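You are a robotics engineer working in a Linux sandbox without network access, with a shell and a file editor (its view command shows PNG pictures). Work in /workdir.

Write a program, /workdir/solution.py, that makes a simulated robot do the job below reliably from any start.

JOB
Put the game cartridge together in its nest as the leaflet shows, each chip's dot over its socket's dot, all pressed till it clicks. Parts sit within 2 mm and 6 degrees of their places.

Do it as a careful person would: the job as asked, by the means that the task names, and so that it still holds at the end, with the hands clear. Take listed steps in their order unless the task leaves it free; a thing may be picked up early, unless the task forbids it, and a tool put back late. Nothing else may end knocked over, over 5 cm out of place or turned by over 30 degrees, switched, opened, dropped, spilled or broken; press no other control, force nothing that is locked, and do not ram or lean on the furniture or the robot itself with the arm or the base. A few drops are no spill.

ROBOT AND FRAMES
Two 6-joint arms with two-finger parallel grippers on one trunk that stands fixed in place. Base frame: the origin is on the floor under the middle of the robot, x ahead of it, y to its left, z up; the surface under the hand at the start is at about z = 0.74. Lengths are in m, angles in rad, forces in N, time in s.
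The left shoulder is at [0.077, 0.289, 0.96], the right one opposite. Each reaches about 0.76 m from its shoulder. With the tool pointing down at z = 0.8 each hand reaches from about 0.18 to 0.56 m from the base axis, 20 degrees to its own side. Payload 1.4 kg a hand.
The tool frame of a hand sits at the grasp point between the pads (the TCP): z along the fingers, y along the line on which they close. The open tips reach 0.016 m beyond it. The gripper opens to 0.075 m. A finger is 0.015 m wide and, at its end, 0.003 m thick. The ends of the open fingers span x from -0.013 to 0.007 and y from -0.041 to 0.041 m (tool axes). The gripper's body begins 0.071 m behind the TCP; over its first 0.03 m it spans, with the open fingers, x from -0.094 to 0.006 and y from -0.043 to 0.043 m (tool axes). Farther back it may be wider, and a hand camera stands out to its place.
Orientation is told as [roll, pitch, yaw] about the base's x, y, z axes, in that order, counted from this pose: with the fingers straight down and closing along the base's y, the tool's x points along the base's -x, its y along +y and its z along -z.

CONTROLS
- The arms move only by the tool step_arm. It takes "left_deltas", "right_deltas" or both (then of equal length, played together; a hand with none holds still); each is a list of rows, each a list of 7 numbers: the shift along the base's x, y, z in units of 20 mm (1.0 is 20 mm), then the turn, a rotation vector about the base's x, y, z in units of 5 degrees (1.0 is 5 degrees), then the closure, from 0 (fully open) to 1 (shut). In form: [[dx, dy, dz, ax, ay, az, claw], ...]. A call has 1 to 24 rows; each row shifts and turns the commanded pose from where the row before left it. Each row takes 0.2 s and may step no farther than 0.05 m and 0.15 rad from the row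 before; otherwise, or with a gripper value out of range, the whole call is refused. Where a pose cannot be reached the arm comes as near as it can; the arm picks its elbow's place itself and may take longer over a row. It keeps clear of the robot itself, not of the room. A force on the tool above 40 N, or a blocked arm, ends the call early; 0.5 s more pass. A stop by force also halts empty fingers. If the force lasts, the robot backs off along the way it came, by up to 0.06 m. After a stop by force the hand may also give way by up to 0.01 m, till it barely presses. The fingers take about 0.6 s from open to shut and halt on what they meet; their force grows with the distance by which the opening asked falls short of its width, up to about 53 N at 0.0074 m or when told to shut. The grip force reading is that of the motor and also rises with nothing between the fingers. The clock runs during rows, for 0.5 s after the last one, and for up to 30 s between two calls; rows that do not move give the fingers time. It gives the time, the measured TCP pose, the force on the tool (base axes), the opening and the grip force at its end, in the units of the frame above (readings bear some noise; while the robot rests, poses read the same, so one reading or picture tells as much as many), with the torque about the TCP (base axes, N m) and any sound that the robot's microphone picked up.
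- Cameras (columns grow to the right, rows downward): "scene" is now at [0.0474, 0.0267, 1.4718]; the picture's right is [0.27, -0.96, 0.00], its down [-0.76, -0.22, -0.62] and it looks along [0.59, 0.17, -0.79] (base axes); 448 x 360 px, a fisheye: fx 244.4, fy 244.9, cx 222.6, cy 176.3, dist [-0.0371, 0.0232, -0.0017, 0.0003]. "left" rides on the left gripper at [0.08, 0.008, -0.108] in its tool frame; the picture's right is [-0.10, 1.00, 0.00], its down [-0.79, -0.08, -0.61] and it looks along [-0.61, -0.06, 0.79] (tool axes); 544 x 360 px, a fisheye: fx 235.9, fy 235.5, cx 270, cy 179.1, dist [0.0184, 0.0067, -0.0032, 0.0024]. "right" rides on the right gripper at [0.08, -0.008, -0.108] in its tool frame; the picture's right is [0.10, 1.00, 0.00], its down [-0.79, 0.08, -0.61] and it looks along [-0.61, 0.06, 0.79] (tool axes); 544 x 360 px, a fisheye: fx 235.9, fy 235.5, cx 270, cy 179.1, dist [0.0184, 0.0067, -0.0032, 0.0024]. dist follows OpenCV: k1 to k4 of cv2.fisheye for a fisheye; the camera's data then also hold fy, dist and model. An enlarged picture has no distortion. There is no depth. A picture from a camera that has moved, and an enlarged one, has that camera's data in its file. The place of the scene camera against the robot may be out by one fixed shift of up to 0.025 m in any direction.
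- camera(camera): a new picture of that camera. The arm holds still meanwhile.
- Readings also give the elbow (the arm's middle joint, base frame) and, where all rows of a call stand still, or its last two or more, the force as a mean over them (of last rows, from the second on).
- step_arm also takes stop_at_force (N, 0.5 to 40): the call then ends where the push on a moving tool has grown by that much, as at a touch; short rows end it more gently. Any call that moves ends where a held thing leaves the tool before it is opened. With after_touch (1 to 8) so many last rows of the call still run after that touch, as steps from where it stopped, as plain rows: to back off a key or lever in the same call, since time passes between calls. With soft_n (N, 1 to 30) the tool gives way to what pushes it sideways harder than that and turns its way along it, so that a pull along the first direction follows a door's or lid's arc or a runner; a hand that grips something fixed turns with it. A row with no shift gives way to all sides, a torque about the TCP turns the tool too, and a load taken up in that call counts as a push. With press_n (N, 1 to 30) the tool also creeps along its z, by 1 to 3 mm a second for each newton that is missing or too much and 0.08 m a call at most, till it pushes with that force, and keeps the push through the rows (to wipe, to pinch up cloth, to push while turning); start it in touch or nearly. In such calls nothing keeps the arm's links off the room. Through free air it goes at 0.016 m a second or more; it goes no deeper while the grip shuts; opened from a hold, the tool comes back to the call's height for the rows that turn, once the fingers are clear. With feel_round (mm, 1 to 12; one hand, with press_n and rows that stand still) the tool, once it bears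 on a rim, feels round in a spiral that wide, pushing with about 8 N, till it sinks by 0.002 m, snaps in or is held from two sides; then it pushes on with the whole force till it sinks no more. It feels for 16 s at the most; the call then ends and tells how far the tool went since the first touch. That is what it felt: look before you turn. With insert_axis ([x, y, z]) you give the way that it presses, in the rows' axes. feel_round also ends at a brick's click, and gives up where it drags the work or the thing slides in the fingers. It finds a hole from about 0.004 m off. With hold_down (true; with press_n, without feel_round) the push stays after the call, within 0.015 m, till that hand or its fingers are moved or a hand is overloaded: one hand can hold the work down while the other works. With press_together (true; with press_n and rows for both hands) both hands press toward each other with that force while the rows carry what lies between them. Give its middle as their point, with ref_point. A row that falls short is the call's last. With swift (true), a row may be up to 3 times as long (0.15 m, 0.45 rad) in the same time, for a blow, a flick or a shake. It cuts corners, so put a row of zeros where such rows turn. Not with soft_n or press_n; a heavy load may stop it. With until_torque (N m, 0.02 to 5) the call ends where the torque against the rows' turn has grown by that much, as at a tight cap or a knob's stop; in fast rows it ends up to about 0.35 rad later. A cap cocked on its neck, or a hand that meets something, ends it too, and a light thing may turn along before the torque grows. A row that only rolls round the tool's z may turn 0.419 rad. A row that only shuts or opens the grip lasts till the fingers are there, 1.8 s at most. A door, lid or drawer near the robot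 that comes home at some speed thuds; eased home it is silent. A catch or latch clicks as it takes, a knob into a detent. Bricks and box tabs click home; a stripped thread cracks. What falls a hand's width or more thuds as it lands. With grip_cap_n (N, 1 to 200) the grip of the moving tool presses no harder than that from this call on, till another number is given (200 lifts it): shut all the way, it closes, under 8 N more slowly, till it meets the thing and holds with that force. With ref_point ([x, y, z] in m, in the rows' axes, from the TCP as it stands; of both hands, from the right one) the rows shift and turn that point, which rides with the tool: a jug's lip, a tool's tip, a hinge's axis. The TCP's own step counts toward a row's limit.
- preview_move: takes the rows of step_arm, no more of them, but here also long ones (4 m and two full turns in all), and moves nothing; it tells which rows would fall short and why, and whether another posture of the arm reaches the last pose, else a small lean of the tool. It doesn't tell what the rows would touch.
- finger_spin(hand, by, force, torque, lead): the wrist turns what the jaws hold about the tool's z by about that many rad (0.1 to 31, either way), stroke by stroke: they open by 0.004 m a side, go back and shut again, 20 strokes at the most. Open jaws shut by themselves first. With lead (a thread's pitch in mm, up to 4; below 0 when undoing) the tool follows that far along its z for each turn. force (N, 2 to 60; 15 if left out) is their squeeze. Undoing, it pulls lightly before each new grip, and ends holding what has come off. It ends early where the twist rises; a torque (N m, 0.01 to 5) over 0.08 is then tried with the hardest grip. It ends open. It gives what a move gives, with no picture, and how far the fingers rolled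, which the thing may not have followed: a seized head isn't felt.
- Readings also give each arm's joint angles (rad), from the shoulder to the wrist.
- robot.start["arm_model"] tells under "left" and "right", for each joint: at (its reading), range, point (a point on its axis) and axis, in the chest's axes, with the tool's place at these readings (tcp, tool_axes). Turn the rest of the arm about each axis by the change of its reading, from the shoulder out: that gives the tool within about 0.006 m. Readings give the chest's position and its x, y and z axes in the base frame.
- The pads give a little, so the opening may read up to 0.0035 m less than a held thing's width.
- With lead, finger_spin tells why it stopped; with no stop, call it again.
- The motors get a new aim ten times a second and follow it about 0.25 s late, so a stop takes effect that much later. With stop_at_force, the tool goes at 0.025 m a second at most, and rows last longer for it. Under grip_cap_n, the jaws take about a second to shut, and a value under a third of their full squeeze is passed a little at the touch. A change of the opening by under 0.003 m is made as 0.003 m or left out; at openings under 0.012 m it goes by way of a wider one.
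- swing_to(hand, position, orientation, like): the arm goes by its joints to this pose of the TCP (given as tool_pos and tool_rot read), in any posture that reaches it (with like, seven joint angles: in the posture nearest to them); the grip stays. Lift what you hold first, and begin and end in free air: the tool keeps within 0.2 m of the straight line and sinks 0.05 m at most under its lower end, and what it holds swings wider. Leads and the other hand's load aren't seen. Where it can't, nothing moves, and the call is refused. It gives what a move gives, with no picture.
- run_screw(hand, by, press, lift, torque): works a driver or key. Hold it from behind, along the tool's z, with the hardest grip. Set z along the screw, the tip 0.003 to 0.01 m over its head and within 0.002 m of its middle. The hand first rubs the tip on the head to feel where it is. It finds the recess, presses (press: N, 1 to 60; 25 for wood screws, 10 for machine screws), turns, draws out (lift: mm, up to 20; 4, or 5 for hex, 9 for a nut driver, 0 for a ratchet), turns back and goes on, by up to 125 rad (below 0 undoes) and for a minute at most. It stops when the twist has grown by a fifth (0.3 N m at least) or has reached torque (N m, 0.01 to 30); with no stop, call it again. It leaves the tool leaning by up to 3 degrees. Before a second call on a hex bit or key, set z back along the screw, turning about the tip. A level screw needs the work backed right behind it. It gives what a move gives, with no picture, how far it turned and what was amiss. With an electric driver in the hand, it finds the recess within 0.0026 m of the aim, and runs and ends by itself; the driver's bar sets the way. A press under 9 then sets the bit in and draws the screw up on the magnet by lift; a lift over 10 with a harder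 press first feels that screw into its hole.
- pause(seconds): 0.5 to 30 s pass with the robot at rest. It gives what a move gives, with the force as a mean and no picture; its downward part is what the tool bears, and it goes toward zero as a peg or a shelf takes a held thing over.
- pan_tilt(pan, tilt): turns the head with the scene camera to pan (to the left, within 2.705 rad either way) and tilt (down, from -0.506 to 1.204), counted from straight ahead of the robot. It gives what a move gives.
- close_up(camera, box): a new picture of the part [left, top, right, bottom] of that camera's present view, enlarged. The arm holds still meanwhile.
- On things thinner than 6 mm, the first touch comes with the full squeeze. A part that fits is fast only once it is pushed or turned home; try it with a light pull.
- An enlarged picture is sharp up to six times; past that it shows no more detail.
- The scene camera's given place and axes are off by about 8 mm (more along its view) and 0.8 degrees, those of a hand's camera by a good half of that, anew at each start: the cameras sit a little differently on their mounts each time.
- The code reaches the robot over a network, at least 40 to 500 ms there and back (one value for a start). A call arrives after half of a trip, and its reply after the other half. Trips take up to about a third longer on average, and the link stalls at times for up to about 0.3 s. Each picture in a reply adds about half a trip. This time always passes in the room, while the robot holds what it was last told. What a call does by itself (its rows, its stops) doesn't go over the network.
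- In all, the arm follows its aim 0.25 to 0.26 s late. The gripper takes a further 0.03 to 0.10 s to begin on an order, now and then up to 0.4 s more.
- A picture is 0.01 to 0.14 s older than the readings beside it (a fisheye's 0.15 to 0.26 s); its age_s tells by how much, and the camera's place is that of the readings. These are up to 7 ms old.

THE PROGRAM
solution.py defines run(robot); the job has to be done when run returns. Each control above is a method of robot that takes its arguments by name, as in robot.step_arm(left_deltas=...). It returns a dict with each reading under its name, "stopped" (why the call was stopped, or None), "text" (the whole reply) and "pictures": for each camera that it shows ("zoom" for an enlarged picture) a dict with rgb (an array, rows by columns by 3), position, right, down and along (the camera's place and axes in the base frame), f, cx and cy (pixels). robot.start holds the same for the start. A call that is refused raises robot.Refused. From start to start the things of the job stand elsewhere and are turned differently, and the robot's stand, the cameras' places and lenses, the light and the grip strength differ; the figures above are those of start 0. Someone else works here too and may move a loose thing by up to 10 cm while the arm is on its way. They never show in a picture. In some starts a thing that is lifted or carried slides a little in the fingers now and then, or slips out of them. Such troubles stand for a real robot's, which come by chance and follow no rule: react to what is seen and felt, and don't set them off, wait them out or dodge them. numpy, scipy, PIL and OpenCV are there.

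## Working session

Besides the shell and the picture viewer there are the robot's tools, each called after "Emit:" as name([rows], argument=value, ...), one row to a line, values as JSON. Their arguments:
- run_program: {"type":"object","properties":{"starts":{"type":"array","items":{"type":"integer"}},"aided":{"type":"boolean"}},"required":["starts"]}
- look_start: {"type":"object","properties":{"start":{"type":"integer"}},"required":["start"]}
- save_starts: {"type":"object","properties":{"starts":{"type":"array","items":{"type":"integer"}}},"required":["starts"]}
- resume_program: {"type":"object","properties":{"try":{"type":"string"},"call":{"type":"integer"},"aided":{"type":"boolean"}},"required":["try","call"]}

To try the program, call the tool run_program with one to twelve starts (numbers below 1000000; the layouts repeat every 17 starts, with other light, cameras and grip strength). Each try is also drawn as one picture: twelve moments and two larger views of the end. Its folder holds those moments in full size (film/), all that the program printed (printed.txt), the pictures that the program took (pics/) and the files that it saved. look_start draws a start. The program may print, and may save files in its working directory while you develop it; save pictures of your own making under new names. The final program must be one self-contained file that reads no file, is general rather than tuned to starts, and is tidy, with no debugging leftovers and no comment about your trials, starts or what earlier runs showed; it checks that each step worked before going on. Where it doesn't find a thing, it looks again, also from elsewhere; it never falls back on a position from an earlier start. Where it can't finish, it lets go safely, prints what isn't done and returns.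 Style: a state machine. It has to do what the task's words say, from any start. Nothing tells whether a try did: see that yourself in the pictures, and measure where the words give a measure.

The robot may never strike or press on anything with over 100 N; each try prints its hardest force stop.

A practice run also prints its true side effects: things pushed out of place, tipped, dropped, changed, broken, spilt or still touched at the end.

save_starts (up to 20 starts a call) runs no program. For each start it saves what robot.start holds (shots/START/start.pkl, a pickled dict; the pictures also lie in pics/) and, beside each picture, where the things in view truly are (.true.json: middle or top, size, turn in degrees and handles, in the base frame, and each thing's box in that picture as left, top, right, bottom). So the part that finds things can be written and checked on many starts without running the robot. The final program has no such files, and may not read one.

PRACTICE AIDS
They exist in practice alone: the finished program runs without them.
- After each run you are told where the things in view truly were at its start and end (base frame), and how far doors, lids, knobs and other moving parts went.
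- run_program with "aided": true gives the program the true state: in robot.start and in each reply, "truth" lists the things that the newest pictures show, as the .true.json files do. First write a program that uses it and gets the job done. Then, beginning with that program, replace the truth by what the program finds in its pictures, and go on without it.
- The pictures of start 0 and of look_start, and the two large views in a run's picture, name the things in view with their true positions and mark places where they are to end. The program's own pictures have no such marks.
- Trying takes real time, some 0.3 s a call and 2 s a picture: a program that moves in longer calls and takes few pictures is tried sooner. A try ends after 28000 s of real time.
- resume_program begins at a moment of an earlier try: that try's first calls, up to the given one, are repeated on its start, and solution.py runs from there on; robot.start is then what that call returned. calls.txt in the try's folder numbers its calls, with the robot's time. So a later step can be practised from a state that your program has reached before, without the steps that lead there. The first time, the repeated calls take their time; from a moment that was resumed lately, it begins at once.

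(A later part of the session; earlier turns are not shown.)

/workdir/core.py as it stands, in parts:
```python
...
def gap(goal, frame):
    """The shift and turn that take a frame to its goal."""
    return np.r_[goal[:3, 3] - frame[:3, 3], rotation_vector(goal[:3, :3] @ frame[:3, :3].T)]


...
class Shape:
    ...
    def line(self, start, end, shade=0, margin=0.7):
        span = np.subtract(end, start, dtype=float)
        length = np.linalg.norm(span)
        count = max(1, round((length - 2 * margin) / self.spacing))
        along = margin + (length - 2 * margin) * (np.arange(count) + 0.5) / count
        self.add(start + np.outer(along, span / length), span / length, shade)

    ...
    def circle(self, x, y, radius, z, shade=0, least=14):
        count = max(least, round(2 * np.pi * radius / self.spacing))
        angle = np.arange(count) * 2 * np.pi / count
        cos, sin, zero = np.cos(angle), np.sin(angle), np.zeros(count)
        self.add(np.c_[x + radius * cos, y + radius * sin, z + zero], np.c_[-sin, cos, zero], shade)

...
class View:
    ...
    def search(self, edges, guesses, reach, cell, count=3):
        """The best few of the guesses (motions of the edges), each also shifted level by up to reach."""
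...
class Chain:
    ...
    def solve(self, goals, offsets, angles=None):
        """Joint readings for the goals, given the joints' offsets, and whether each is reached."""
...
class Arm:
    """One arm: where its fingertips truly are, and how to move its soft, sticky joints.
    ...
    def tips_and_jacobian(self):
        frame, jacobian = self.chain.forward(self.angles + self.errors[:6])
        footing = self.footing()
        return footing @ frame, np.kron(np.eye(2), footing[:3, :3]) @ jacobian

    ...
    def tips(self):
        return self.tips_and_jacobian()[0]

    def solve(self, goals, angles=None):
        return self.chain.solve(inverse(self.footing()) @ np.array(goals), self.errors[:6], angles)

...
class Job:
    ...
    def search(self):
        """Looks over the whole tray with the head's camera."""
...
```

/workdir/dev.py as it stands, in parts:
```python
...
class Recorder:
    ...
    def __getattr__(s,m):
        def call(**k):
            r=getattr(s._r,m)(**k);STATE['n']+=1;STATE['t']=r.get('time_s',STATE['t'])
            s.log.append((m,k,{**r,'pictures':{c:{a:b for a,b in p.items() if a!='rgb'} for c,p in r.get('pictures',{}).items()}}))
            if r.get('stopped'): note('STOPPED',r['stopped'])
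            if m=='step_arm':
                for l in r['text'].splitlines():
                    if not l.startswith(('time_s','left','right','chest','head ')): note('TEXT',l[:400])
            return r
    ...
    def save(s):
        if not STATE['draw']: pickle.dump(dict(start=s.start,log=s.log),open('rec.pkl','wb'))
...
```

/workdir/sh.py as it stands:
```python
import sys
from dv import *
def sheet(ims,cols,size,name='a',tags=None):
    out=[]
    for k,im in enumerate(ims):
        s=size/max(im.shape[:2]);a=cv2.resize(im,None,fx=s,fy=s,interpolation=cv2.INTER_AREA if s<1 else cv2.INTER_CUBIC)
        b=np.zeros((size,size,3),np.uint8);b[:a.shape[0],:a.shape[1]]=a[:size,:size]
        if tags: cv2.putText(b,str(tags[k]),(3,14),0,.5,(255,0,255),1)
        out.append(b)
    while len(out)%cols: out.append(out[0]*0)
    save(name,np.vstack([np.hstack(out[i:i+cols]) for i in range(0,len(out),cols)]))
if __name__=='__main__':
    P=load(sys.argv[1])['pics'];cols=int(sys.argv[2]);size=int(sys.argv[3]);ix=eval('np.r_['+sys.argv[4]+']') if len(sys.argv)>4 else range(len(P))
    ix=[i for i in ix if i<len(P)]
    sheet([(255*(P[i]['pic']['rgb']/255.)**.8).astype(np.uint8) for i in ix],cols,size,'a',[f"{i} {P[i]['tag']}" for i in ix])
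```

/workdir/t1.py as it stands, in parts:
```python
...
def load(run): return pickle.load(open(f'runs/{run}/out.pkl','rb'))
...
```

Emit:
run_program(starts=[0,6,4])

```text
start 0: the program ran to its end; ended at 386 s after 356 calls; force stops 0; side effects: none; picture: runs/010_start0/film.png
truly, at the start (base frame, m): cartridge board middle [0.395, 0.15, 0.763], turned 90.0 degrees; game chip middle [0.41, -0.115, 0.762], turned -90.0 degrees; save chip middle [0.34, -0.115, 0.762], turned 90.0 degrees; lock chip middle [0.27, -0.115, 0.762], turned 0.0 degrees; coin cell middle [0.375, -0.18, 0.759], turned -90.0 degrees; tin shield middle [0.305, -0.18, 0.759], turned -90.0 degrees; cartridge front shell middle [0.231, 0.008, 0.754], turned 46.0 degrees; cartridge back shell middle [0.36, 0.01, 0.76], turned -90.0 degrees; teal job tray middle [0.325, 0.01, 0.767], turned -90.0 degrees; leaflet middle [0.58, 0.01, 0.873], turned -90.0 degrees
truly, at the end (base frame, m): cartridge board middle [0.359, 0.01, 0.763], turned -90.0 degrees; game chip middle [0.373, 0.018, 0.766], turned -90.0 degrees; save chip middle [0.346, 0.023, 0.766], turned -90.0 degrees; lock chip middle [0.346, -0.001, 0.767], turned -90.0 degrees; coin cell middle [0.372, -0.018, 0.764], turned -107.0 degrees; tin shield middle [0.345, -0.02, 0.764], turned -90.0 degrees; cartridge front shell middle [0.359, 0.01, 0.768], turned -90.0 degrees; white parts box inner wall middle [0.272, -0.7, 0.741], turned to 0.0 degrees (shut 90.0, open 0.0); white parts box wall top middle [0.272, -0.725, 0.741], turned to -0.0 degrees (shut 90.0, open 0.0); white parts box front wall middle [0.272, -0.751, 0.741], turned to -0.0 degrees (shut 90.0, open 0.0); white parts box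 right front ear middle [0.163, -0.749, 0.741], turned to -0.0 degrees (shut 90.0, open 0.0); white parts box left front ear middle [0.381, -0.749, 0.741], turned to -0.0 degrees (shut 90.0, open 0.0); teal job tray middle [0.325, 0.01, 0.767], turned -90.0 degrees; cartridge back shell middle [0.359, 0.01, 0.76], turned -90.0 degrees
truly, parts that move: white parts box inner wall turns from 90 (shut) to 0 (open) degrees: 0 at the start, 0 to 0 on the way, 0 at the end; white parts box wall top turns from 90 (shut) to 0 (open) degrees: -0 at the start, -0 to -0 on the way, -0 at the end; white parts box front wall turns from 90 (shut) to 0 (open) degrees: -0 at the start, -0 to -0 on the way, -0 at the end; white parts box right front ear turns from 90 (shut) to 0 (open) degrees: -0 at the start, -0 to -0 on the way, -0 at the end; white parts box left front ear turns from 90 (shut) to 0 (open) degrees: -0 at the start, -0 to -0 on the way, -0 at the end
[337 361s] TROUBLE the hand's camera shows nothing known
[340 365s] TROUBLE the hand's camera shows nothing known
[342 367s] TROUBLE the hand's camera shows nothing known
[344 369s] TROUBLE the hand's camera shows nothing known
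[346 372s] TROUBLE the hand's camera shows nothing known
[348 374s] TROUBLE the hand's camera shows nothing known
[350 376s] TROUBLE the hand's camera shows nothing known
[352 378s] TROUBLE the hand's camera shows nothing known
[354 380s] TROUBLE the hand's camera shows nothing known
Giving up on the front shell: the hand's camera shows nothing known.
Not in place: front shell.

start 6: the program ran to its end; ended at 676 s after 526 calls; force stops 0; side effects: none; picture: runs/010_start6/film.png
truly, at the start (base frame, m): cartridge board middle [0.445, 0.2, 0.763], turned 90.0 degrees; game chip middle [0.46, -0.065, 0.762], turned -90.0 degrees; save chip middle [0.39, -0.065, 0.762], turned 90.0 degrees; lock chip middle [0.32, -0.065, 0.762], turned 0.0 degrees; coin cell middle [0.425, -0.13, 0.759], turned -90.0 degrees; tin shield middle [0.355, -0.13, 0.759], turned -90.0 degrees; cartridge front shell middle [0.42, 0.293, 0.753], turned 178.0 degrees; cartridge back shell middle [0.41, 0.06, 0.76], turned -90.0 degrees; teal job tray middle [0.375, 0.06, 0.767], turned -90.0 degrees; white parts box inner wall middle [0.322, -0.65, 0.741], turned to 0.0 degrees (shut 90.0, open 0.0); white parts box wall top middle [0.322, -0.675, 0.741], turned to -0.0 degrees (shut 90.0, open 0.0); white parts box front wall middle [0.322, -0.701, 0.741], turned to -0.0 degrees (shut 90.0, open 0.0); white parts box right front ear middle [0.213, -0.698, 0.741], turned to -0.0 degrees (shut 90.0, open 0.0); white parts box left front ear middle [0.431, -0.698, 0.741], turned to -0.0 degrees (shut 90.0, open 0.0); leaflet middle [0.63, 0.06, 0.873], turned -90.0 degrees; white parts box middle [0.322, -0.8, 0.741], turned -180.0 degrees
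truly, at the end (base frame, m): cartridge board middle [0.409, 0.06, 0.763], turned -90.0 degrees; game chip middle [0.423, 0.068, 0.766], turned -90.0 degrees; save chip middle [0.396, 0.073, 0.766], turned -89.0 degrees; lock chip middle [0.396, 0.049, 0.766], turned -90.0 degrees; coin cell middle [0.422, 0.032, 0.764], turned 4.0 degrees; tin shield middle [0.395, 0.03, 0.764], turned -89.0 degrees; cartridge front shell middle [0.409, 0.06, 0.768], turned -90.0 degrees; white parts box inner wall middle [0.322, -0.65, 0.741], turned to 0.0 degrees (shut 90.0, open 0.0); white parts box wall top middle [0.322, -0.675, 0.741], turned to -0.0 degrees (shut 90.0, open 0.0); white parts box right front ear middle [0.213, -0.698, 0.741], turned to -0.0 degrees (shut 90.0, open 0.0); white parts box front wall middle [0.322, -0.701, 0.741], turned to -0.0 degrees (shut 90.0, open 0.0); white parts box left front ear middle [0.431, -0.698, 0.741], turned to -0.0 degrees (shut 90.0, open 0.0); teal job tray middle [0.374, 0.06, 0.767], turned -90.0 degrees; cartridge back shell middle [0.409, 0.06, 0.76], turned -90.0 degrees; white parts box right side middle [0.213, -0.8, 0.741], turned to 0.0 degrees (shut 90.0, open 0.0)
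truly, parts that move: white parts box inner wall turns from 90 (shut) to 0 (open) degrees: 0 at the start, 0 to 0 on the way, 0 at the end; white parts box wall top turns from 90 (shut) to 0 (open) degrees: -0 at the start, -0 to -0 on the way, -0 at the end; white parts box front wall turns from 90 (shut) to 0 (open) degrees: -0 at the start, -0 to -0 on the way, -0 at the end; white parts box right front ear turns from 90 (shut) to 0 (open) degrees: -0 at the start, -0 to -0 on the way, -0 at the end; white parts box left front ear turns from 90 (shut) to 0 (open) degrees: -0 at the start, -0 to -0 on the way, -0 at the end; white parts box right side turns from 90 (shut) to 0 (open) degrees: 0 at the start, 0 to 0 on the way, 0 at the end
[326 428s] STOPPED stopped in row 3 (right hand): the arm was blocked (hand on something outside); the commanded pose is
[463 593s] TROUBLE the fingers do not get round it
[509 648s] TROUBLE the hand's camera shows nothing known
[512 653s] TROUBLE the hand's camera shows nothing known
[514 656s] TROUBLE the hand's camera shows nothing known
[516 658s] TROUBLE the hand's camera shows nothing known
[518 661s] TROUBLE the hand's camera shows nothing known
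[520 663s] TROUBLE the hand's camera shows nothing known
[522 666s] TROUBLE the hand's camera shows nothing known
[524 669s] TROUBLE the hand's camera shows nothing known
Giving up on the front shell: the hand's camera shows nothing known.
Not in place: front shell.

start 4: the program ran to its end; ended at 96 s after 78 calls; force stops 0; side effects: none; picture: runs/010_start4/film.png
truly, at the start (base frame, m): cartridge board middle [0.545, 0.05, 0.763], turned 90.0 degrees; game chip middle [0.56, -0.215, 0.762], turned -90.0 degrees; save chip middle [0.49, -0.215, 0.762], turned 90.0 degrees; lock chip middle [0.42, -0.215, 0.762], turned 0.0 degrees; coin cell middle [0.525, -0.28, 0.759], turned -90.0 degrees; tin shield middle [0.455, -0.28, 0.759], turned -90.0 degrees; cartridge front shell middle [0.381, 0.026, 0.754], turned 138.0 degrees; teal job tray middle [0.475, -0.09, 0.767], turned -90.0 degrees; cartridge back shell middle [0.51, -0.09, 0.76], turned -90.0 degrees; leaflet middle [0.73, -0.09, 0.873], turned -90.0 degrees
truly, at the end (base frame, m): cartridge board middle [0.393, -0.098, 0.751], turned -151.0 degrees; game chip middle [0.56, -0.215, 0.762], turned -90.0 degrees; save chip middle [0.49, -0.215, 0.762], turned 90.0 degrees; lock chip middle [0.42, -0.215, 0.762], turned 0.0 degrees; coin cell middle [0.525, -0.28, 0.759], turned -90.0 degrees; tin shield middle [0.455, -0.28, 0.759], turned -90.0 degrees; cartridge front shell middle [0.381, 0.026, 0.754], turned 138.0 degrees; teal job tray middle [0.475, -0.09, 0.767], turned -90.0 degrees; cartridge back shell middle [0.51, -0.09, 0.76], turned -90.0 degrees
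[76 90s] STOPPED stopped in row 4 (right hand): the held thing left the tool; the commanded pose is now the measured one
[76 90s] TROUBLE stopped in row 4 (right hand): the held thing left the tool; the commanded pose is now the measured one
[76 90s] TROUBLE stopped in row 4 (right hand): the held thing left the tool; the commanded pose is now the measured one
[76 90s] TROUBLE stopped in row 4 (right hand): the held thing left the tool; the commanded pose is now the measured one
[76 90s] TROUBLE stopped in row 4 (right hand): the held thing left the tool; the commanded pose is now the measured one
[76 90s] TROUBLE stopped in row 4 (right hand): the held thing left the tool; the commanded pose is now the measured one
[76 90s] TROUBLE stopped in row 4 (right hand): the held thing left the tool; the commanded pose is now the measured one
[76 90s] TROUBLE stopped in row 4 (right hand): the held thing left the tool; the commanded pose is now the measured one
[76 90s] TROUBLE stopped in row 4 (right hand): the held thing left the tool; the commanded pose is now the measured one
[76 90s] TROUBLE stopped in row 4 (right hand): the held thing left the tool; the commanded pose is now the measured one
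Giving up on the board: stopped in row 4 (right hand): the held thing left the tool; the commanded pose is now the measured one.
Not in place: board, game chip, save chip, lock chip, coin cell, tin shield, front shell.
```

```bash
cd /workdir; cat > lg.py <<'E'
import sys,re
run=sys.argv[1];lo,hi=(map(int,sys.argv[2].split(':')) if len(sys.argv)>2 else (0,9999));skip=sys.argv[3] if len(sys.argv)>3 else 'reg q|watch|steer|rel |STATE'
for l in open(f'runs/{run}/log.txt'):
    m=re.match(r'\[(\d+) \d+s\] (.*)',l)
    if m and lo<=int(m[1])<=hi and not re.search(skip,l):
        t=re.sub(r'-?\d+\.\d*',lambda x:('%.1f'%float(x[0])).replace('-0.0','0').replace('.0','') if abs(float(x[0]))>=1 else ('%.2f'%float(x[0])).replace('0.','.'),m[2])
        print(m[1],re.sub(r'\s+',' ',t).replace('[ ','[').replace(' ]',']')[:150])
E
python3 lg.py 010_start0 0:340 'reg q|watch|steer|STATE|rel '; python3 lg.py 010_start0 195:338 'reg q|watch|steer|STATE|^.{12}[^r]|route|rest'
```

```text
8 mount .79
13 mount .68
17 seek [(.88, 560, -180), (.88, 560, -180), (.42, 264, -180), (.31, 199, 177)] [34.8 140 12.4]
17 route left 51 10 90.3 -.00 True [.00 .00 11.5] -90
26 closed 50 [.37 .63 -.84 -.01 -.14 .33]
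27 SLID? 1 .86 .92 .00 [.38 .02 -1.3 -.48 .05 .07]
42 rest .88 [.08 .06 .06 .01 -.06 .00] True
47 seek [(.86, 254, 0), (.63, 186, 180), (.62, 182, 180), (.35, 103, 3)] [50 -125 10.2]
47 route right 40.4 10 -.10 -.00 True [13.6 8.1 14.2] .00
64 closed 39.6 [.67 .57 1.4 -.03 -.12 .12]
88 TEXT heard: snap
88 bore 20 [-.60, -.50, 18.7]
93 rest .87 [.01 .06 .44 .44 -.56 .20] True
97 seek [(.88, 209, 180), (.59, 141, 0), (.53, 125, 178), (.30, 72, -161)] [-19.9 -124.9 10.1]
97 route right 15.8 10 -90.1 -10 True [-13.4 13.1 14.2] 90
108 closed 15.2 [.73 .29 .32 .89 .61 -.67]
133 TEXT heard: snap
133 bore 20 [2.7, 1.4, 18.2]
138 rest .87 [-.11 -.04 .79 .39 .49 -.14] True
142 seek [(.84, 114, 180), (.49, 67, 0), (.46, 62, -142), (.42, 57, 162)] [-89.8 -124.9 10.2]
142 route left 20.1 10 -.11 -.00 True [-12.9 -11.4 14.2] -90
163 closed 19.2 [1.4 -1.6 -.19 -.44 .12 -.09]
169 SLID? .06 .68 .67 .99 [.65 -.03 -.29 .01 3.4 -.03]
188 TEXT heard: snap
188 bore 27 [1, -.30, 23.8]
189 TEXT heard: pop
193 rest .79 [-.24 .08 1.4 -.32 .30 -.03] True
198 seek [(1, 76, 11), (1, 76, 23), (1, 76, -1), (1, 76, 4)] [15.1 -190.2 8.9]
198 route right 20 10 10.9 -.00 True [13.1 -27.9 14.4] .00
209 closed 18.1 [-.08 .36 -.46 .11 .12 .17]
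235 bore 34 [2.8, 1.6, 28.6]
240 rest 1 [-.48 -.38 2.2 1.7 -2 .00] False
253 TEXT heard: snap
253 bore 27 [-.20, 1, 23.6]
257 rest .95 [-.65 -.26 .93 1.3 -.87 .00] True
261 seek [(1, 84, 0), (1, 84, 180), (.71, 60, 90), (.48, 40, 90)] [-54.7 -190.1 7.8]
261 route right 18.1 10 90 -.00 True [-13.9 -30.4 13.1] 90
270 closed 17.4 [-.40 -1.1 -.86 -.18 -.03 -.90]
271 SLID? 1.1 1 1 .00 [-.97 -.00 -.26 .03 .29 -.01]
291 TEXT heard: snap
291 bore 27 [.40, .40, 24.5]
296 rest 1 [-.01 -.06 .32 -2.5 .86 .98] True
300 seek [(.99, 290, 136), (.99, 290, 136), (.99, 290, 136), (.63, 186, -44)] [-128.9 -1.6 .69]
300 route left 58 10 46.2 -.00 True [.00 .00 13.8] -90
317 closed 57.3 [-.20 -.53 .56 -1 1.3 .19]
332 TEXT heard: snap
332 bore 27 [-.60, .10, 24]
337 TROUBLE the hand's camera shows nothing known
340 TROUBLE the hand's camera shows nothing known
```

```bash
cd /workdir; python3 lg.py 010_start6 0:510; python3 lg.py 010_start4 0:76 'reg q|watch|STATE|TROUBLE'
```

```text
8 mount .89
13 mount .72
17 seek [(.85, 521, 180), (.85, 520, 180), (.85, 520, 180), (.31, 189, 177)] [35.2 139.8 12.4]
17 route left 51 10 90 -.00 True [.00 .00 11.5] -90
28 closed 49.8 [-.45 -1.1 .03 .70 -.38 -.44]
46 rest .90 [.32 -.17 .33 .18 -.35 -.12] True
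51 seek [(.86, 225, 0), (.65, 169, -180), (.60, 157, 180), (.44, 129, -3)] [50 -125 10.4]
51 route right 15.8 10 90 10 True [13.8 7.8 14.5] 89.9
62 closed 15.2 [.60 -.29 -.43 .13 -.11 -.45]
102 TEXT heard: snap
102 bore 20 [.90, 2.2, 18.5]
107 rest .87 [-.03 -.15 .41 -.25 .03 .03] True
111 seek [(.86, 205, -180), (.78, 185, 180), (.58, 137, 0), (.32, 76, -161)] [-20.3 -125 10.3]
111 route right 30.3 10 .05 -.00 False [-20 -125 10.2] -30
122 closed 29.4 [-.04 .90 .13 .87 .44 -1.1]
142 seek [(.88, 209, 150), (.86, 204, 150), (.31, 73, 163), (.30, 72, 140)] [-20 -125.5 10]
142 route left 15.8 10 60.3 -.00 True [-13.2 12.8 14.4] -90.1
165 closed 15.2 [.54 1.1 .07 .11 -.83 .50]
194 bore 34 [.10, -.50, 28.7]
199 rest .70 [-.46 .27 1.9 -.17 .67 -.11] False
209 TEXT heard: snap
209 bore 20 [.40, -1.3, 19.5]
213 rest .73 [-.15 .50 1.3 .29 .45 .38] True
217 seek [(.77, 105, -180), (.42, 57, 166), (.40, 54, -165), (.45, 54, -121)] [-90.1 -125.2 10.3]
217 route left 20.1 10 .24 -.00 True [-12.7 -11.7 14.3] -90.1
232 closed 19.1 [.04 -.26 -.04 -.56 .32 -.90]
254 TEXT heard: snap
254 bore 34 [1.9, -.80, 29]
259 rest .78 [-.12 .17 .99 -1.4 -.07 -.35] True
264 seek [(1, 76, 29), (1, 76, 5), (1, 76, 17), (1, 76, 20)] [15.4 -190.1 8.9]
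264 route right 20 10 28.8 -.00 True [13.2 -28.2 14.6] 119.9
275 closed 18.8 [.72 -.42 -.62 .38 -.12 -1.3]
281 SLID? .46 .67 .88 .90 [1.5 -.05 -1.8 -.00 -7.5 -.00]
326 STOPPED stopped in row 3 (right hand): the arm was blocked (hand on something outside); the commanded pose is now the measured one
326 TEXT stops so far: 1
326 TEXT stopped in row 3 (right hand): the arm was blocked (hand on something outside); the commanded pose is now the measured one
326 bore 34 [-1.4, -1.4, 4.7]
327 TEXT stops so far: 1
328 TEXT stops so far: 1
329 TEXT stops so far: 1
330 TEXT stops so far: 1
331 rest .92 [.31 -.27 2.1 -.60 1.8 .00] False
332 TEXT stops so far: 1
333 TEXT stops so far: 1
335 TEXT stops so far: 1
337 TEXT stops so far: 1
339 TEXT stops so far: 1
341 TEXT stops so far: 1
343 TEXT stops so far: 1
345 TEXT stops so far: 1
346 TEXT stops so far: 1
347 TEXT heard: snap
347 TEXT stops so far: 1
347 bore 20 [-1.9, -2.1, 19]
348 TEXT stops so far: 1
349 TEXT stops so far: 1
350 TEXT stops so far: 1
351 rest .94 [.36 -.09 -.17 1.5 -1 .00] True
352 TEXT stops so far: 1
353 TEXT stops so far: 1
355 seek [(.74, 62, 0), (.74, 62, 180), (.61, 51, 90), (.40, 34, 0)] [-54.6 -190.2 7.8]
355 route right 18.1 10 90.1 -.00 True [-13.8 -30.6 13.2] 89.9
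356 TEXT stops so far: 1
358 TEXT stops so far: 1
360 TEXT stops so far: 1
362 TEXT stops so far: 1
364 TEXT stops so far: 1
366 TEXT stops so far: 1
368 TEXT stops so far: 1
370 TEXT stops so far: 1
372 TEXT stops so far: 1
374 TEXT stops so far: 1
374 closed 17.5 [.72 .70 .50 .50 .93 .13]
376 TEXT stops so far: 1
378 TEXT stops so far: 1
379 TEXT stops so far: 1
381 TEXT stops so far: 1
383 TEXT stops so far: 1
385 TEXT stops so far: 1
387 TEXT stops so far: 1
389 TEXT stops so far: 1
391 TEXT stops so far: 1
393 TEXT stops so far: 1
395 TEXT stops so far: 1
397 TEXT stops so far: 1
399 TEXT stops so far: 1
401 TEXT stops so far: 1
403 TEXT stops so far: 1
405 TEXT stops so far: 1
407 TEXT stops so far: 1
409 TEXT stops so far: 1
411 TEXT stops so far: 1
412 TEXT stops so far: 1
413 TEXT stops so far: 1
414 TEXT stops so far: 1
415 TEXT stops so far: 1
415 bore 34 [.20, -.10, 28.3]
416 TEXT stops so far: 1
417 TEXT stops so far: 1
418 TEXT stops so far: 1
419 TEXT stops so far: 1
420 rest 1 [.06 .02 1.7 -.08 .59 .48] False
421 TEXT stops so far: 1
422 TEXT stops so far: 1
424 TEXT stops so far: 1
426 TEXT stops so far: 1
428 TEXT stops so far: 1
430 TEXT stops so far: 1
431 TEXT stops so far: 1
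432 TEXT heard: snap
432 TEXT stops so far: 1
432 bore 20 [-1.3, -.40, 18]
433 TEXT stops so far: 1
434 TEXT stops so far: 1
435 TEXT stops so far: 1
436 rest 1 [.03 -.27 .78 .99 .02 1.1] True
437 TEXT stops so far: 1
438 TEXT stops so far: 1
439 TEXT stops so far: 1
441 seek [(.54, 170, -95), (.54, 170, -95), (.54, 170, -95), (.52, 163, -95)] [13.6 231.6 -.81]
441 route left 58 10 -5.1 -20 True [.00 .00 13.8] 90
442 TEXT stops so far: 1
444 TEXT stops so far: 1
446 TEXT stops so far: 1
448 TEXT stops so far: 1
450 TEXT stops so far: 1
452 TEXT stops so far: 1
454 TEXT stops so far: 1
456 TEXT stops so far: 1
458 TEXT stops so far: 1
460 TEXT stops so far: 1
462 TEXT stops so far: 1
463 TROUBLE the fingers do not get round it
464 TEXT stops so far: 1
465 TEXT stops so far: 1
467 seek [(.60, 190, -95), (.59, 186, -95), (.42, 131, 85), (.36, 112, 85)] [10.8 224.7 .61]
467 route left 58 10 -4.9 -10 True [.00 .00 13.8] 90
468 TEXT stops so far: 1
470 TEXT stops so far: 1
472 TEXT stops so far: 1
474 TEXT stops so far: 1
476 TEXT stops so far: 1
478 TEXT stops so far: 1
480 TEXT stops so far: 1
482 TEXT stops so far: 1
484 TEXT stops so far: 1
486 TEXT stops so far: 1
486 closed 57.4 [.33 -.19 .63 -.07 -.43 -1.1]
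487 SLID? 1.1 .98 .98 .00 [.10 -.11 -.08 .37 .10 -1]
488 TEXT stops so far: 1
490 TEXT stops so far: 1
491 TEXT stops so far: 1
493 TEXT stops so far: 1
495 TEXT stops so far: 1
497 TEXT stops so far: 1
499 TEXT stops so far: 1
501 TEXT stops so far: 1
503 TEXT stops so far: 1
504 TEXT heard: snap
504 TEXT stops so far: 1
504 bore 20 [-.10, .60, 19.7]
505 TEXT stops so far: 1
506 TEXT stops so far: 1
507 TEXT stops so far: 1
508 TEXT stops so far: 1
509 TROUBLE the hand's camera shows nothing known
510 TEXT stops so far: 1
8 mount .86
13 mount .89
17 seek [(.85, 535, 180), (.84, 534, 180), (.81, 512, 180), (.32, 199, -177)] [35.8 139.9 11.2]
17 route left 51 10 89.8 -15 False [-120 .00 .00] -150
21 steer [-1.5 .22 -1.3 .10 -.16 -.01] 1.2
23 steer [-.66 -.02 -1.3 .08 -.40 -.01] .76
25 steer [1.4 -.61 2.4 .13 -.33 -.01] 4.9
27 steer [.65 1.4 .30 1.5 -.22 .51] 1.6
29 steer [-1.1 1.1 .74 1.6 .18 .53] 2.1
31 steer [-.73 .34 .97 1.9 -.07 .41] 2.4
33 steer [-3.4 -2.1 -2.8 .54 .29 .15] 6.2
35 steer [1.5 -.40 .23 -1.3 -.31 -.18] 1.4
36 closed 49.9 [-.90 .02 -.08 1.5 .18 .37]
43 rel [3.1 -2 42.9 -1 -.42 .88]
45 rel [2.1 .62 7.6 -.29 .24 -.03]
45 steer [-2.1 -.63 -3.6 .29 -.24 .03] 1.6
47 rel [-.51 1.8 11 -.08 -.26 .09]
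47 steer [.52 -1.8 -7 .08 .26 -.09] 2.9
49 rel [.43 .42 7.5 -.45 -.40 -.83]
49 steer [-.44 -.39 -3.5 .45 .40 .83] 1.4
51 rel [.70 -.37 6.9 -.61 -.21 -1.2]
51 steer [-.72 .42 -2.9 .61 .21 1.2] 1.3
61 seek [(.50, 322, -61), (.50, 317, -61), (.41, 258, -62), (.37, 235, -60)] [-116.4 -6.2 4.6]
61 route right 51 10 29 -.00 True [.00 .00 11.5] 90
65 steer [-.75 .21 -5.6 .06 -.59 -.06] 2.6
67 steer [-.26 .15 .28 -.28 -.27 .07] .30
69 steer [-1.2 .05 -2 -.12 .08 -.05] 4.1
71 steer [-.18 .45 .02 -.13 .11 .29] .36
72 closed 49.9 [1.1 -.23 .61 .14 -.36 -.40]
76 STOPPED stopped in row 4 (right hand): the held thing left the tool; the commanded pose is now the measured one
76 TEXT stopped in row 4 (right hand): the held thing left the tool; the commanded pose is now the measured one
```

```bash
cd /workdir; sed -i "s/if not l.startswith(('time_s'/if not l.startswith(('stop','time_s'/" dev.py; sed -i "s/and not re.search(skip,l)/and not re.search(skip+'|stops so far',l)/" lg.py; python3 lg.py 010_start6 64:100 'reg q|watch|steer|STATE' | cut -c1-60 | paste - -;  python3 lg.py 010_start6 167:190 'reg q|watch|steer|STATE' | paste - -; python3 lg.py 010_start6 278:322 'reg q|watch|steer|STATE'| paste - -; python3 replay.py 010_start6 281,320,331,355,420,441,462,467 4 480 > /tmp/o.txt 2>&1; tail -1 /tmp/o.txt
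```

```text
68 rel [2.8 1.6 27.7 .12 -.60 -.14]	70 rel [-.80 -.34 8.4 .00 .13 .10]
72 rel [.62 .52 4.9 .12 -.14 .80]	74 rel [.98 -.12 4.9 -.08 -.28 -.49]
76 rel [.32 -.15 4.9 -.03 -.11 -1.4]	78 rel [1.7 .75 4.5 .20 -.32 -.03]
80 rel [1.9 .88 6.2 .14 -.38 -.04]	82 rel [-.67 .37 6.2 .11 .32 .02]
84 rel [-.91 -.02 5.9 .16 .35 .01]	86 rel [-.13 .06 6.1 .19 .20 .67]
88 rel [1.4 1.2 3.6 .29 -.20 .04]	90 rel [2.3 2.1 8.9 .35 -.38 .02]
92 rel [-2 -2.1 3.5 -.36 .53 -.38]	94 rel [-.50 -.59 5.5 -.01 .24 -.41]
96 rel [.85 -.13 6.1 .13 -.05 .63]	98 rel [.40 -.02 6.1 .12 .05 -.16]
100 rel [.37 -.34 1.4 -.03 -.26 .01]	
172 rel [-2.9 -2.6 23.8 .16 .02 -.12]	174 rel [.35 .64 9 -.37 .02 -.01]
176 rel [-1.9 2 3.2 -.20 .51 .97]	178 rel [-.50 .80 4.7 -.74 .57 -.97]
180 rel [-.32 -.17 5 -.74 .80 -1.9]	182 rel [-1.3 .26 3.1 -.11 .26 .08]
184 rel [-.28 -.60 6.8 -.01 .29 .07]	186 rel [-.29 -.34 7 .06 .13 .62]
188 rel [-.06 -.27 7.1 .10 .15 .16]	190 rel [.02 -.46 1.7 -.28 .19 .02]
281 SLID? .46 .67 .88 .90 [1.5 -.05 -1.8 -.00 -7.5 -.00]	281 rel [1.5 -1.4 29.9 5.5 3.2 -.26]
283 rel [1.5 .69 10.3 1.1 .38 -.12]	285 rel [.62 -.36 6.1 .64 .82 .27]
287 rel [.44 .51 6 .89 .94 .29]	289 rel [.31 .51 5.5 1.1 .88 -.19]
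291 rel [-.04 .36 5.6 1.1 .75 -.80]	293 rel [1.8 -.69 5.6 1.1 -.11 -.23]
295 rel [3.3 1 9.9 1.6 -.31 -.20]	297 rel [1.1 .60 7.2 1.6 -.09 -1.8]
299 rel [.01 .11 7.1 1.8 -.27 -3.4]	301 rel [1.6 -.29 5.6 .31 -.42 -.22]
303 rel [2 .19 6.2 .31 -.38 -.20]	305 rel [.87 -.43 5.6 .38 -.63 -1.7]
307 rel [.83 -.41 5.7 .39 -.67 -1.8]	309 rel [.77 -.34 5.7 .42 -.66 -1.8]
311 rel [.70 -.27 5.7 .43 -.63 -1.8]	313 rel [.66 -.22 5.7 .40 -.66 -1.8]
315 rel [.61 -.17 5.7 .44 -.64 -1.8]	317 rel [.56 -.13 5.7 .47 -.63 -1.8]
319 rel [.28 -.24 5.7 .47 -.69 -2.2]	321 rel [1.6 .55 5.5 .32 -.47 -.10]
[468 600s] TEXT stops so far: 1
```

View /workdir/v/a.png

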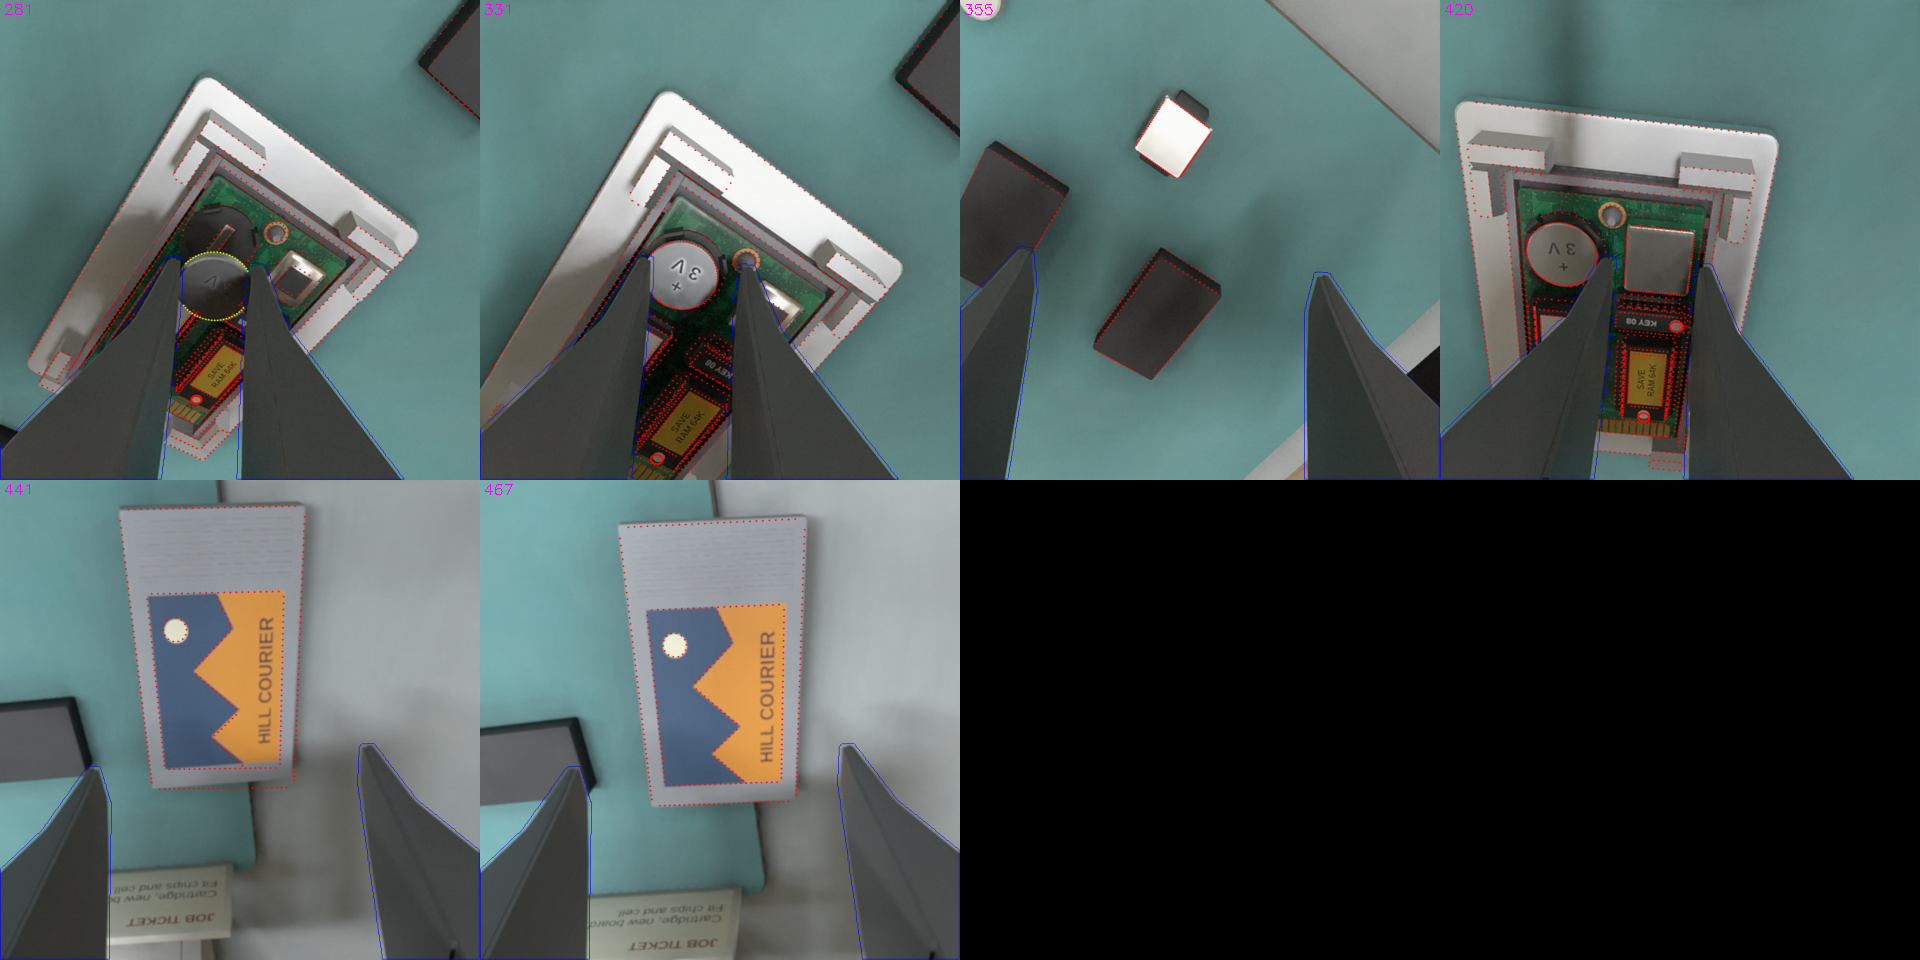

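```bash
cd /workdir; cat > col.py <<'E'
"collect joint data by replay with the run's own solution.py"
import sys,pickle,glob,cv2,numpy as np,importlib.util,io,contextlib
for run in sys.argv[1:]:
    rec=pickle.load(open(f'runs/{run}/rec.pkl','rb'))
    spec=importlib.util.spec_from_file_location('sol',f'runs/{run}/solution.py');S=importlib.util.module_from_spec(spec);spec.loader.exec_module(S)
    FILES=sorted(glob.glob(f'runs/{run}/pics/*_zoom.png'),key=lambda f:int(f.split('/')[-1].split('_')[0]))
    class End(BaseException):pass
    class Rep:
        start=rec['start'];Refused=RuntimeError;k=0
        def __getattr__(s,m):
            def call(**kw):
                if s.k>=len(rec['log']): raise End
                mm,_,r=rec['log'][s.k];s.k+=1
                if mm!=m: raise End
                r=dict(r);r['pictures']={c:{**p,'rgb':cv2.imread(FILES.pop(0))[...,::-1].copy()} for c,p in r['pictures'].items()}
                return r
            return call
    D=[];S.STATE['draw']=lambda *a:None
    op,oc=S.Arm.play,S.Arm.correct
    def play(s,aims,*a,**k):
        q0,a0,lag=s.angles,s.aim.copy(),s.lag.copy();r=op(s,aims,*a,**k)
        D.append(dict(t='play',n=S.STATE['n'],side=s.side,q0=q0,a0=a0,aims=np.array(aims),q1=s.angles,lag=lag,by=[sys._getframe(i).f_code.co_name for i in(1,2)],ok=r,J=s.tips_and_jacobian()[1],z=s.tips[2,3],F=s.reading.get(s.side+'_wrist_force')));return r
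    def correct(s,tips,info):
        p=s.tips;oc(s,tips,info);D.append(dict(t='see',n=S.STATE['n'],side=s.side,q=s.angles,aim=s.aim.copy(),pred=p,tips=tips,info=info,J=s.tips_and_jacobian()[1],err=s.errors.copy()))
    S.Arm.play,S.Arm.correct=play,correct
    try:
        with contextlib.redirect_stdout(io.StringIO()): S.run(Rep())
    except End:pass
    pickle.dump(D,open(f'runs/{run}/joints.pkl','wb'));print(run,len(D),S.STATE['n'],len(rec['log']))
E
(python3 col.py 010_start0 010_start4 009_start10 2>&1 | tail -3 &) ; python3 col.py 010_start6 | tail -1; sleep 15; cat > an4.py <<'E'
import pickle,sys,numpy as np
from core import *
np.set_printoptions(precision=1,suppress=True,linewidth=200)
for run,side in(('010_start0','right'),('010_start6','right'),('010_start6','left')):
    D=[d for d in pickle.load(open(f'runs/{run}/joints.pkl','rb')) if d['side']==side]
    R=[]
    for a,b,c in zip(D,D[1:],D[2:]):
        if a['t']=='see' and b['t']=='play' and c['t']=='see' and b['by'][1]=='nudge' and np.sqrt(np.linalg.inv(c['info']+1e-6*np.eye(6))[2,2])<.1:
            off=b['aims'][-1]-b['q0'];want=np.array([0 if abs(off[j]-b['lag'][:,j].mean())<1e-6 else off[j]-b['lag'][int(off[j]>b['lag'][:,j].mean()),j] for j in range(6)])
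            R.append((b['n'],want*1e3,(b['q1']-b['q0'])*1e3,(b['aims'][-1]-b['q1'])*1e3,gap(c['tips'],c['pred']),np.linalg.solve(c['J'],gap(c['tips'],c['pred']))*1e3,b['J']@(b['q1']-b['q0']-want)))
    W,M,L,H,HJ,E=[np.array([r[k] for r in R]) for k in range(1,7)]
    print(run,side,len(R),'hidden rms',H.std(0)[:3].round(2).tolist(),'motor rms',E.std(0)[:3].round(2).tolist())
    for j in range(6):
        o=f' j{j}'
        for s in -1,1:
            m=W[:,j]*s>0;o+=f' | n{m.sum()} err {np.mean((M-W)[m,j]):.1f}±{np.std((M-W)[m,j]):.1f} lag {L[m,j].mean():.1f}±{L[m,j].std():.1f} hid {HJ[m,j].mean():.1f}±{HJ[m,j].std():.1f}'
        m=W[:,j]==0;print(o,f'| still {M[m,j].std():.1f} hid±{HJ[m,j].std():.1f}')
E
python3 an4.py 2>&1 | grep -v Warn
```

```text
    heights, yaws = (np.arange(-(n := min(3, round(2 * s / step))), n + 1) * step
                                             ~~~~~^^^^^^^^^^^^^^
ValueError: cannot convert float NaN to integer
010_start6 506 526 526
  return _methods._mean(a, axis=axis, dtype=dtype,
  ret = ret.dtype.type(ret / rcount)
  ret = _var(a, axis=axis, dtype=dtype, out=out, ddof=ddof,
  arrmean = um.true_divide(arrmean, div, out=arrmean,
  ret = ret.dtype.type(ret / rcount)
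  m=W[:,j]*s>0;o+=f' | n{m.sum()} err {np.mean((M-W)[m,j]):.1f}±{np.std((M-W)[m,j]):.1f} lag {L[m,j].mean():.1f}±{L[m,j].std():.1f} hid {HJ[m,j].mean():.1f}±{HJ[m,j].std():.1f}'
010_start0 right 31 hidden rms [0.61, 0.39, 0.51] motor rms [0.84, 0.64, 0.95]
 j0 | n1 err 1.2±0.0 lag -8.5±0.0 hid -0.1±0.0 | n0 err nan±nan lag nan±nan hid nan±nan | still 1.1 hid±1.1
 j1 | n2 err 6.0±1.0 lag -30.1±1.0 hid 0.6±1.0 | n6 err 1.0±2.6 lag 17.6±3.2 hid 0.8±0.9 | still 1.1 hid±1.0
 j2 | n2 err -3.9±1.1 lag -9.4±1.1 hid -0.8±0.3 | n2 err 8.2±1.8 lag 5.8±2.6 hid 0.4±0.8 | still 1.6 hid±1.4
 j3 | n3 err -2.6±4.2 lag -13.1±6.3 hid 0.3±0.8 | n2 err 6.7±0.3 lag 3.0±2.0 hid -1.1±0.0 | still 1.3 hid±1.3
 j4 | n7 err 0.7±3.9 lag -11.6±3.5 hid 0.9±0.7 | n5 err 0.1±1.6 lag 9.6±2.1 hid -2.7±2.8 | still 0.9 hid±1.0
 j5 | n18 err 1.3±3.2 lag -13.0±2.7 hid 0.3±1.1 | n8 err -0.5±2.7 lag 11.1±3.0 hid -1.2±1.7 | still 0.8 hid±1.7
010_start6 right 20 hidden rms [0.45, 0.63, 0.65] motor rms [1.2, 0.85, 1.66]
 j0 | n1 err 0.4±0.0 lag -9.4±0.0 hid 1.3±0.0 | n1 err -0.2±0.0 lag 8.2±0.0 hid -0.1±0.0 | still 1.0 hid±1.0
 j1 | n4 err 6.2±1.3 lag -51.0±1.3 hid 0.6±2.0 | n3 err -1.5±1.7 lag 19.2±3.3 hid -0.0±0.2 | still 1.7 hid±0.9
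 j2 | n1 err 5.2±0.0 lag -10.8±0.0 hid 0.1±0.0 | n1 err 6.0±0.0 lag 6.1±0.0 hid -1.0±0.0 | still 1.9 hid±0.8
 j3 | n2 err -2.3±0.3 lag -13.3±1.6 hid -0.1±1.2 | n1 err 1.6±0.0 lag 3.9±0.0 hid 0.1±0.0 | still 1.5 hid±0.6
 j4 | n4 err 0.7±3.0 lag -12.1±2.4 hid 0.2±1.6 | n8 err -4.2±4.5 lag 18.7±9.2 hid -0.3±0.8 | still 1.0 hid±0.7
 j5 | n6 err -0.7±3.0 lag -8.3±2.6 hid 0.6±0.7 | n8 err 0.7±2.0 lag 10.5±3.4 hid -0.3±0.8 | still 0.0 hid±0.1
010_start6 left 12 hidden rms [0.62, 0.48, 0.65] motor rms [0.81, 0.81, 0.97]
 j0 | n0 err nan±nan lag nan±nan hid nan±nan | n0 err nan±nan lag nan±nan hid nan±nan | still 1.4 hid±1.4
 j1 | n1 err 4.5±0.0 lag -32.6±0.0 hid -1.2±0.0 | n4 err 3.1±2.4 lag 17.0±2.8 hid -0.8±2.0 | still 0.9 hid±0.9
 j2 | n0 err nan±nan lag nan±nan hid nan±nan | n0 err nan±nan lag nan±nan hid nan±nan | still 0.7 hid±0.8
 j3 | n2 err 5.5±3.5 lag -14.5±1.9 hid 0.2±2.1 | n0 err nan±nan lag nan±nan hid nan±nan | still 1.5 hid±1.1
 j4 | n4 err -0.4±1.3 lag -11.3±1.3 hid 0.8±0.5 | n2 err -1.0±0.5 lag 13.6±0.1 hid -0.1±0.0 | still 1.4 hid±0.8
 j5 | n7 err 0.2±2.4 lag -13.9±2.0 hid -0.1±1.6 | n5 err 0.8±3.9 lag 5.0±3.4 hid -0.6±0.5 | still nan hid±nan
```

```bash
cd /workdir; cat > an5.py <<'E'
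import pickle,sys,numpy as np
from core import *
import PIL.Image as I
img=np.full((6*230,1800,3),255,np.uint8)
for col,(run,side) in enumerate((('010_start0','right'),('010_start6','right'),('010_start6','left'))):
    D=[d for d in pickle.load(open(f'runs/{run}/joints.pkl','rb')) if d['side']==side and d['t']=='play' and d['by'][0]=='follow' and d['ok']]
    for j in range(6):
        y0=j*230+100;x0=col*600
        cv2.line(img,(x0,y0),(x0+590,y0),(200,200,200));cv2.line(img,(x0+300,y0-100),(x0+300,y0+120),(200,200,200))
        for t in(-40,-20,20,40):cv2.line(img,(x0,y0-2*t),(x0+590,y0-2*t),(235,235,235))
        for t in(5,20,100):
            for s in(-1,1):x=int(x0+300+s*60*np.arcsinh(t/4));cv2.line(img,(x,y0-100),(x,y0+120),(235,235,235))
        for d in D:
            m=(d['q1']-d['q0'])[j]*1e3;l=(d['aims'][-1]-d['q1'])[j]*1e3
            c=(255,0,0) if d['by'][1]=='nudge' else (0,0,255)
            cv2.circle(img,(int(x0+300+np.clip(60*np.arcsinh(m/4),-290,290)+np.random.randn()),int(y0-2*l)),2,c,-1)
I.fromarray(img).save('v/a.png')
E
python3 an5.py
```

```text
(no output)
```

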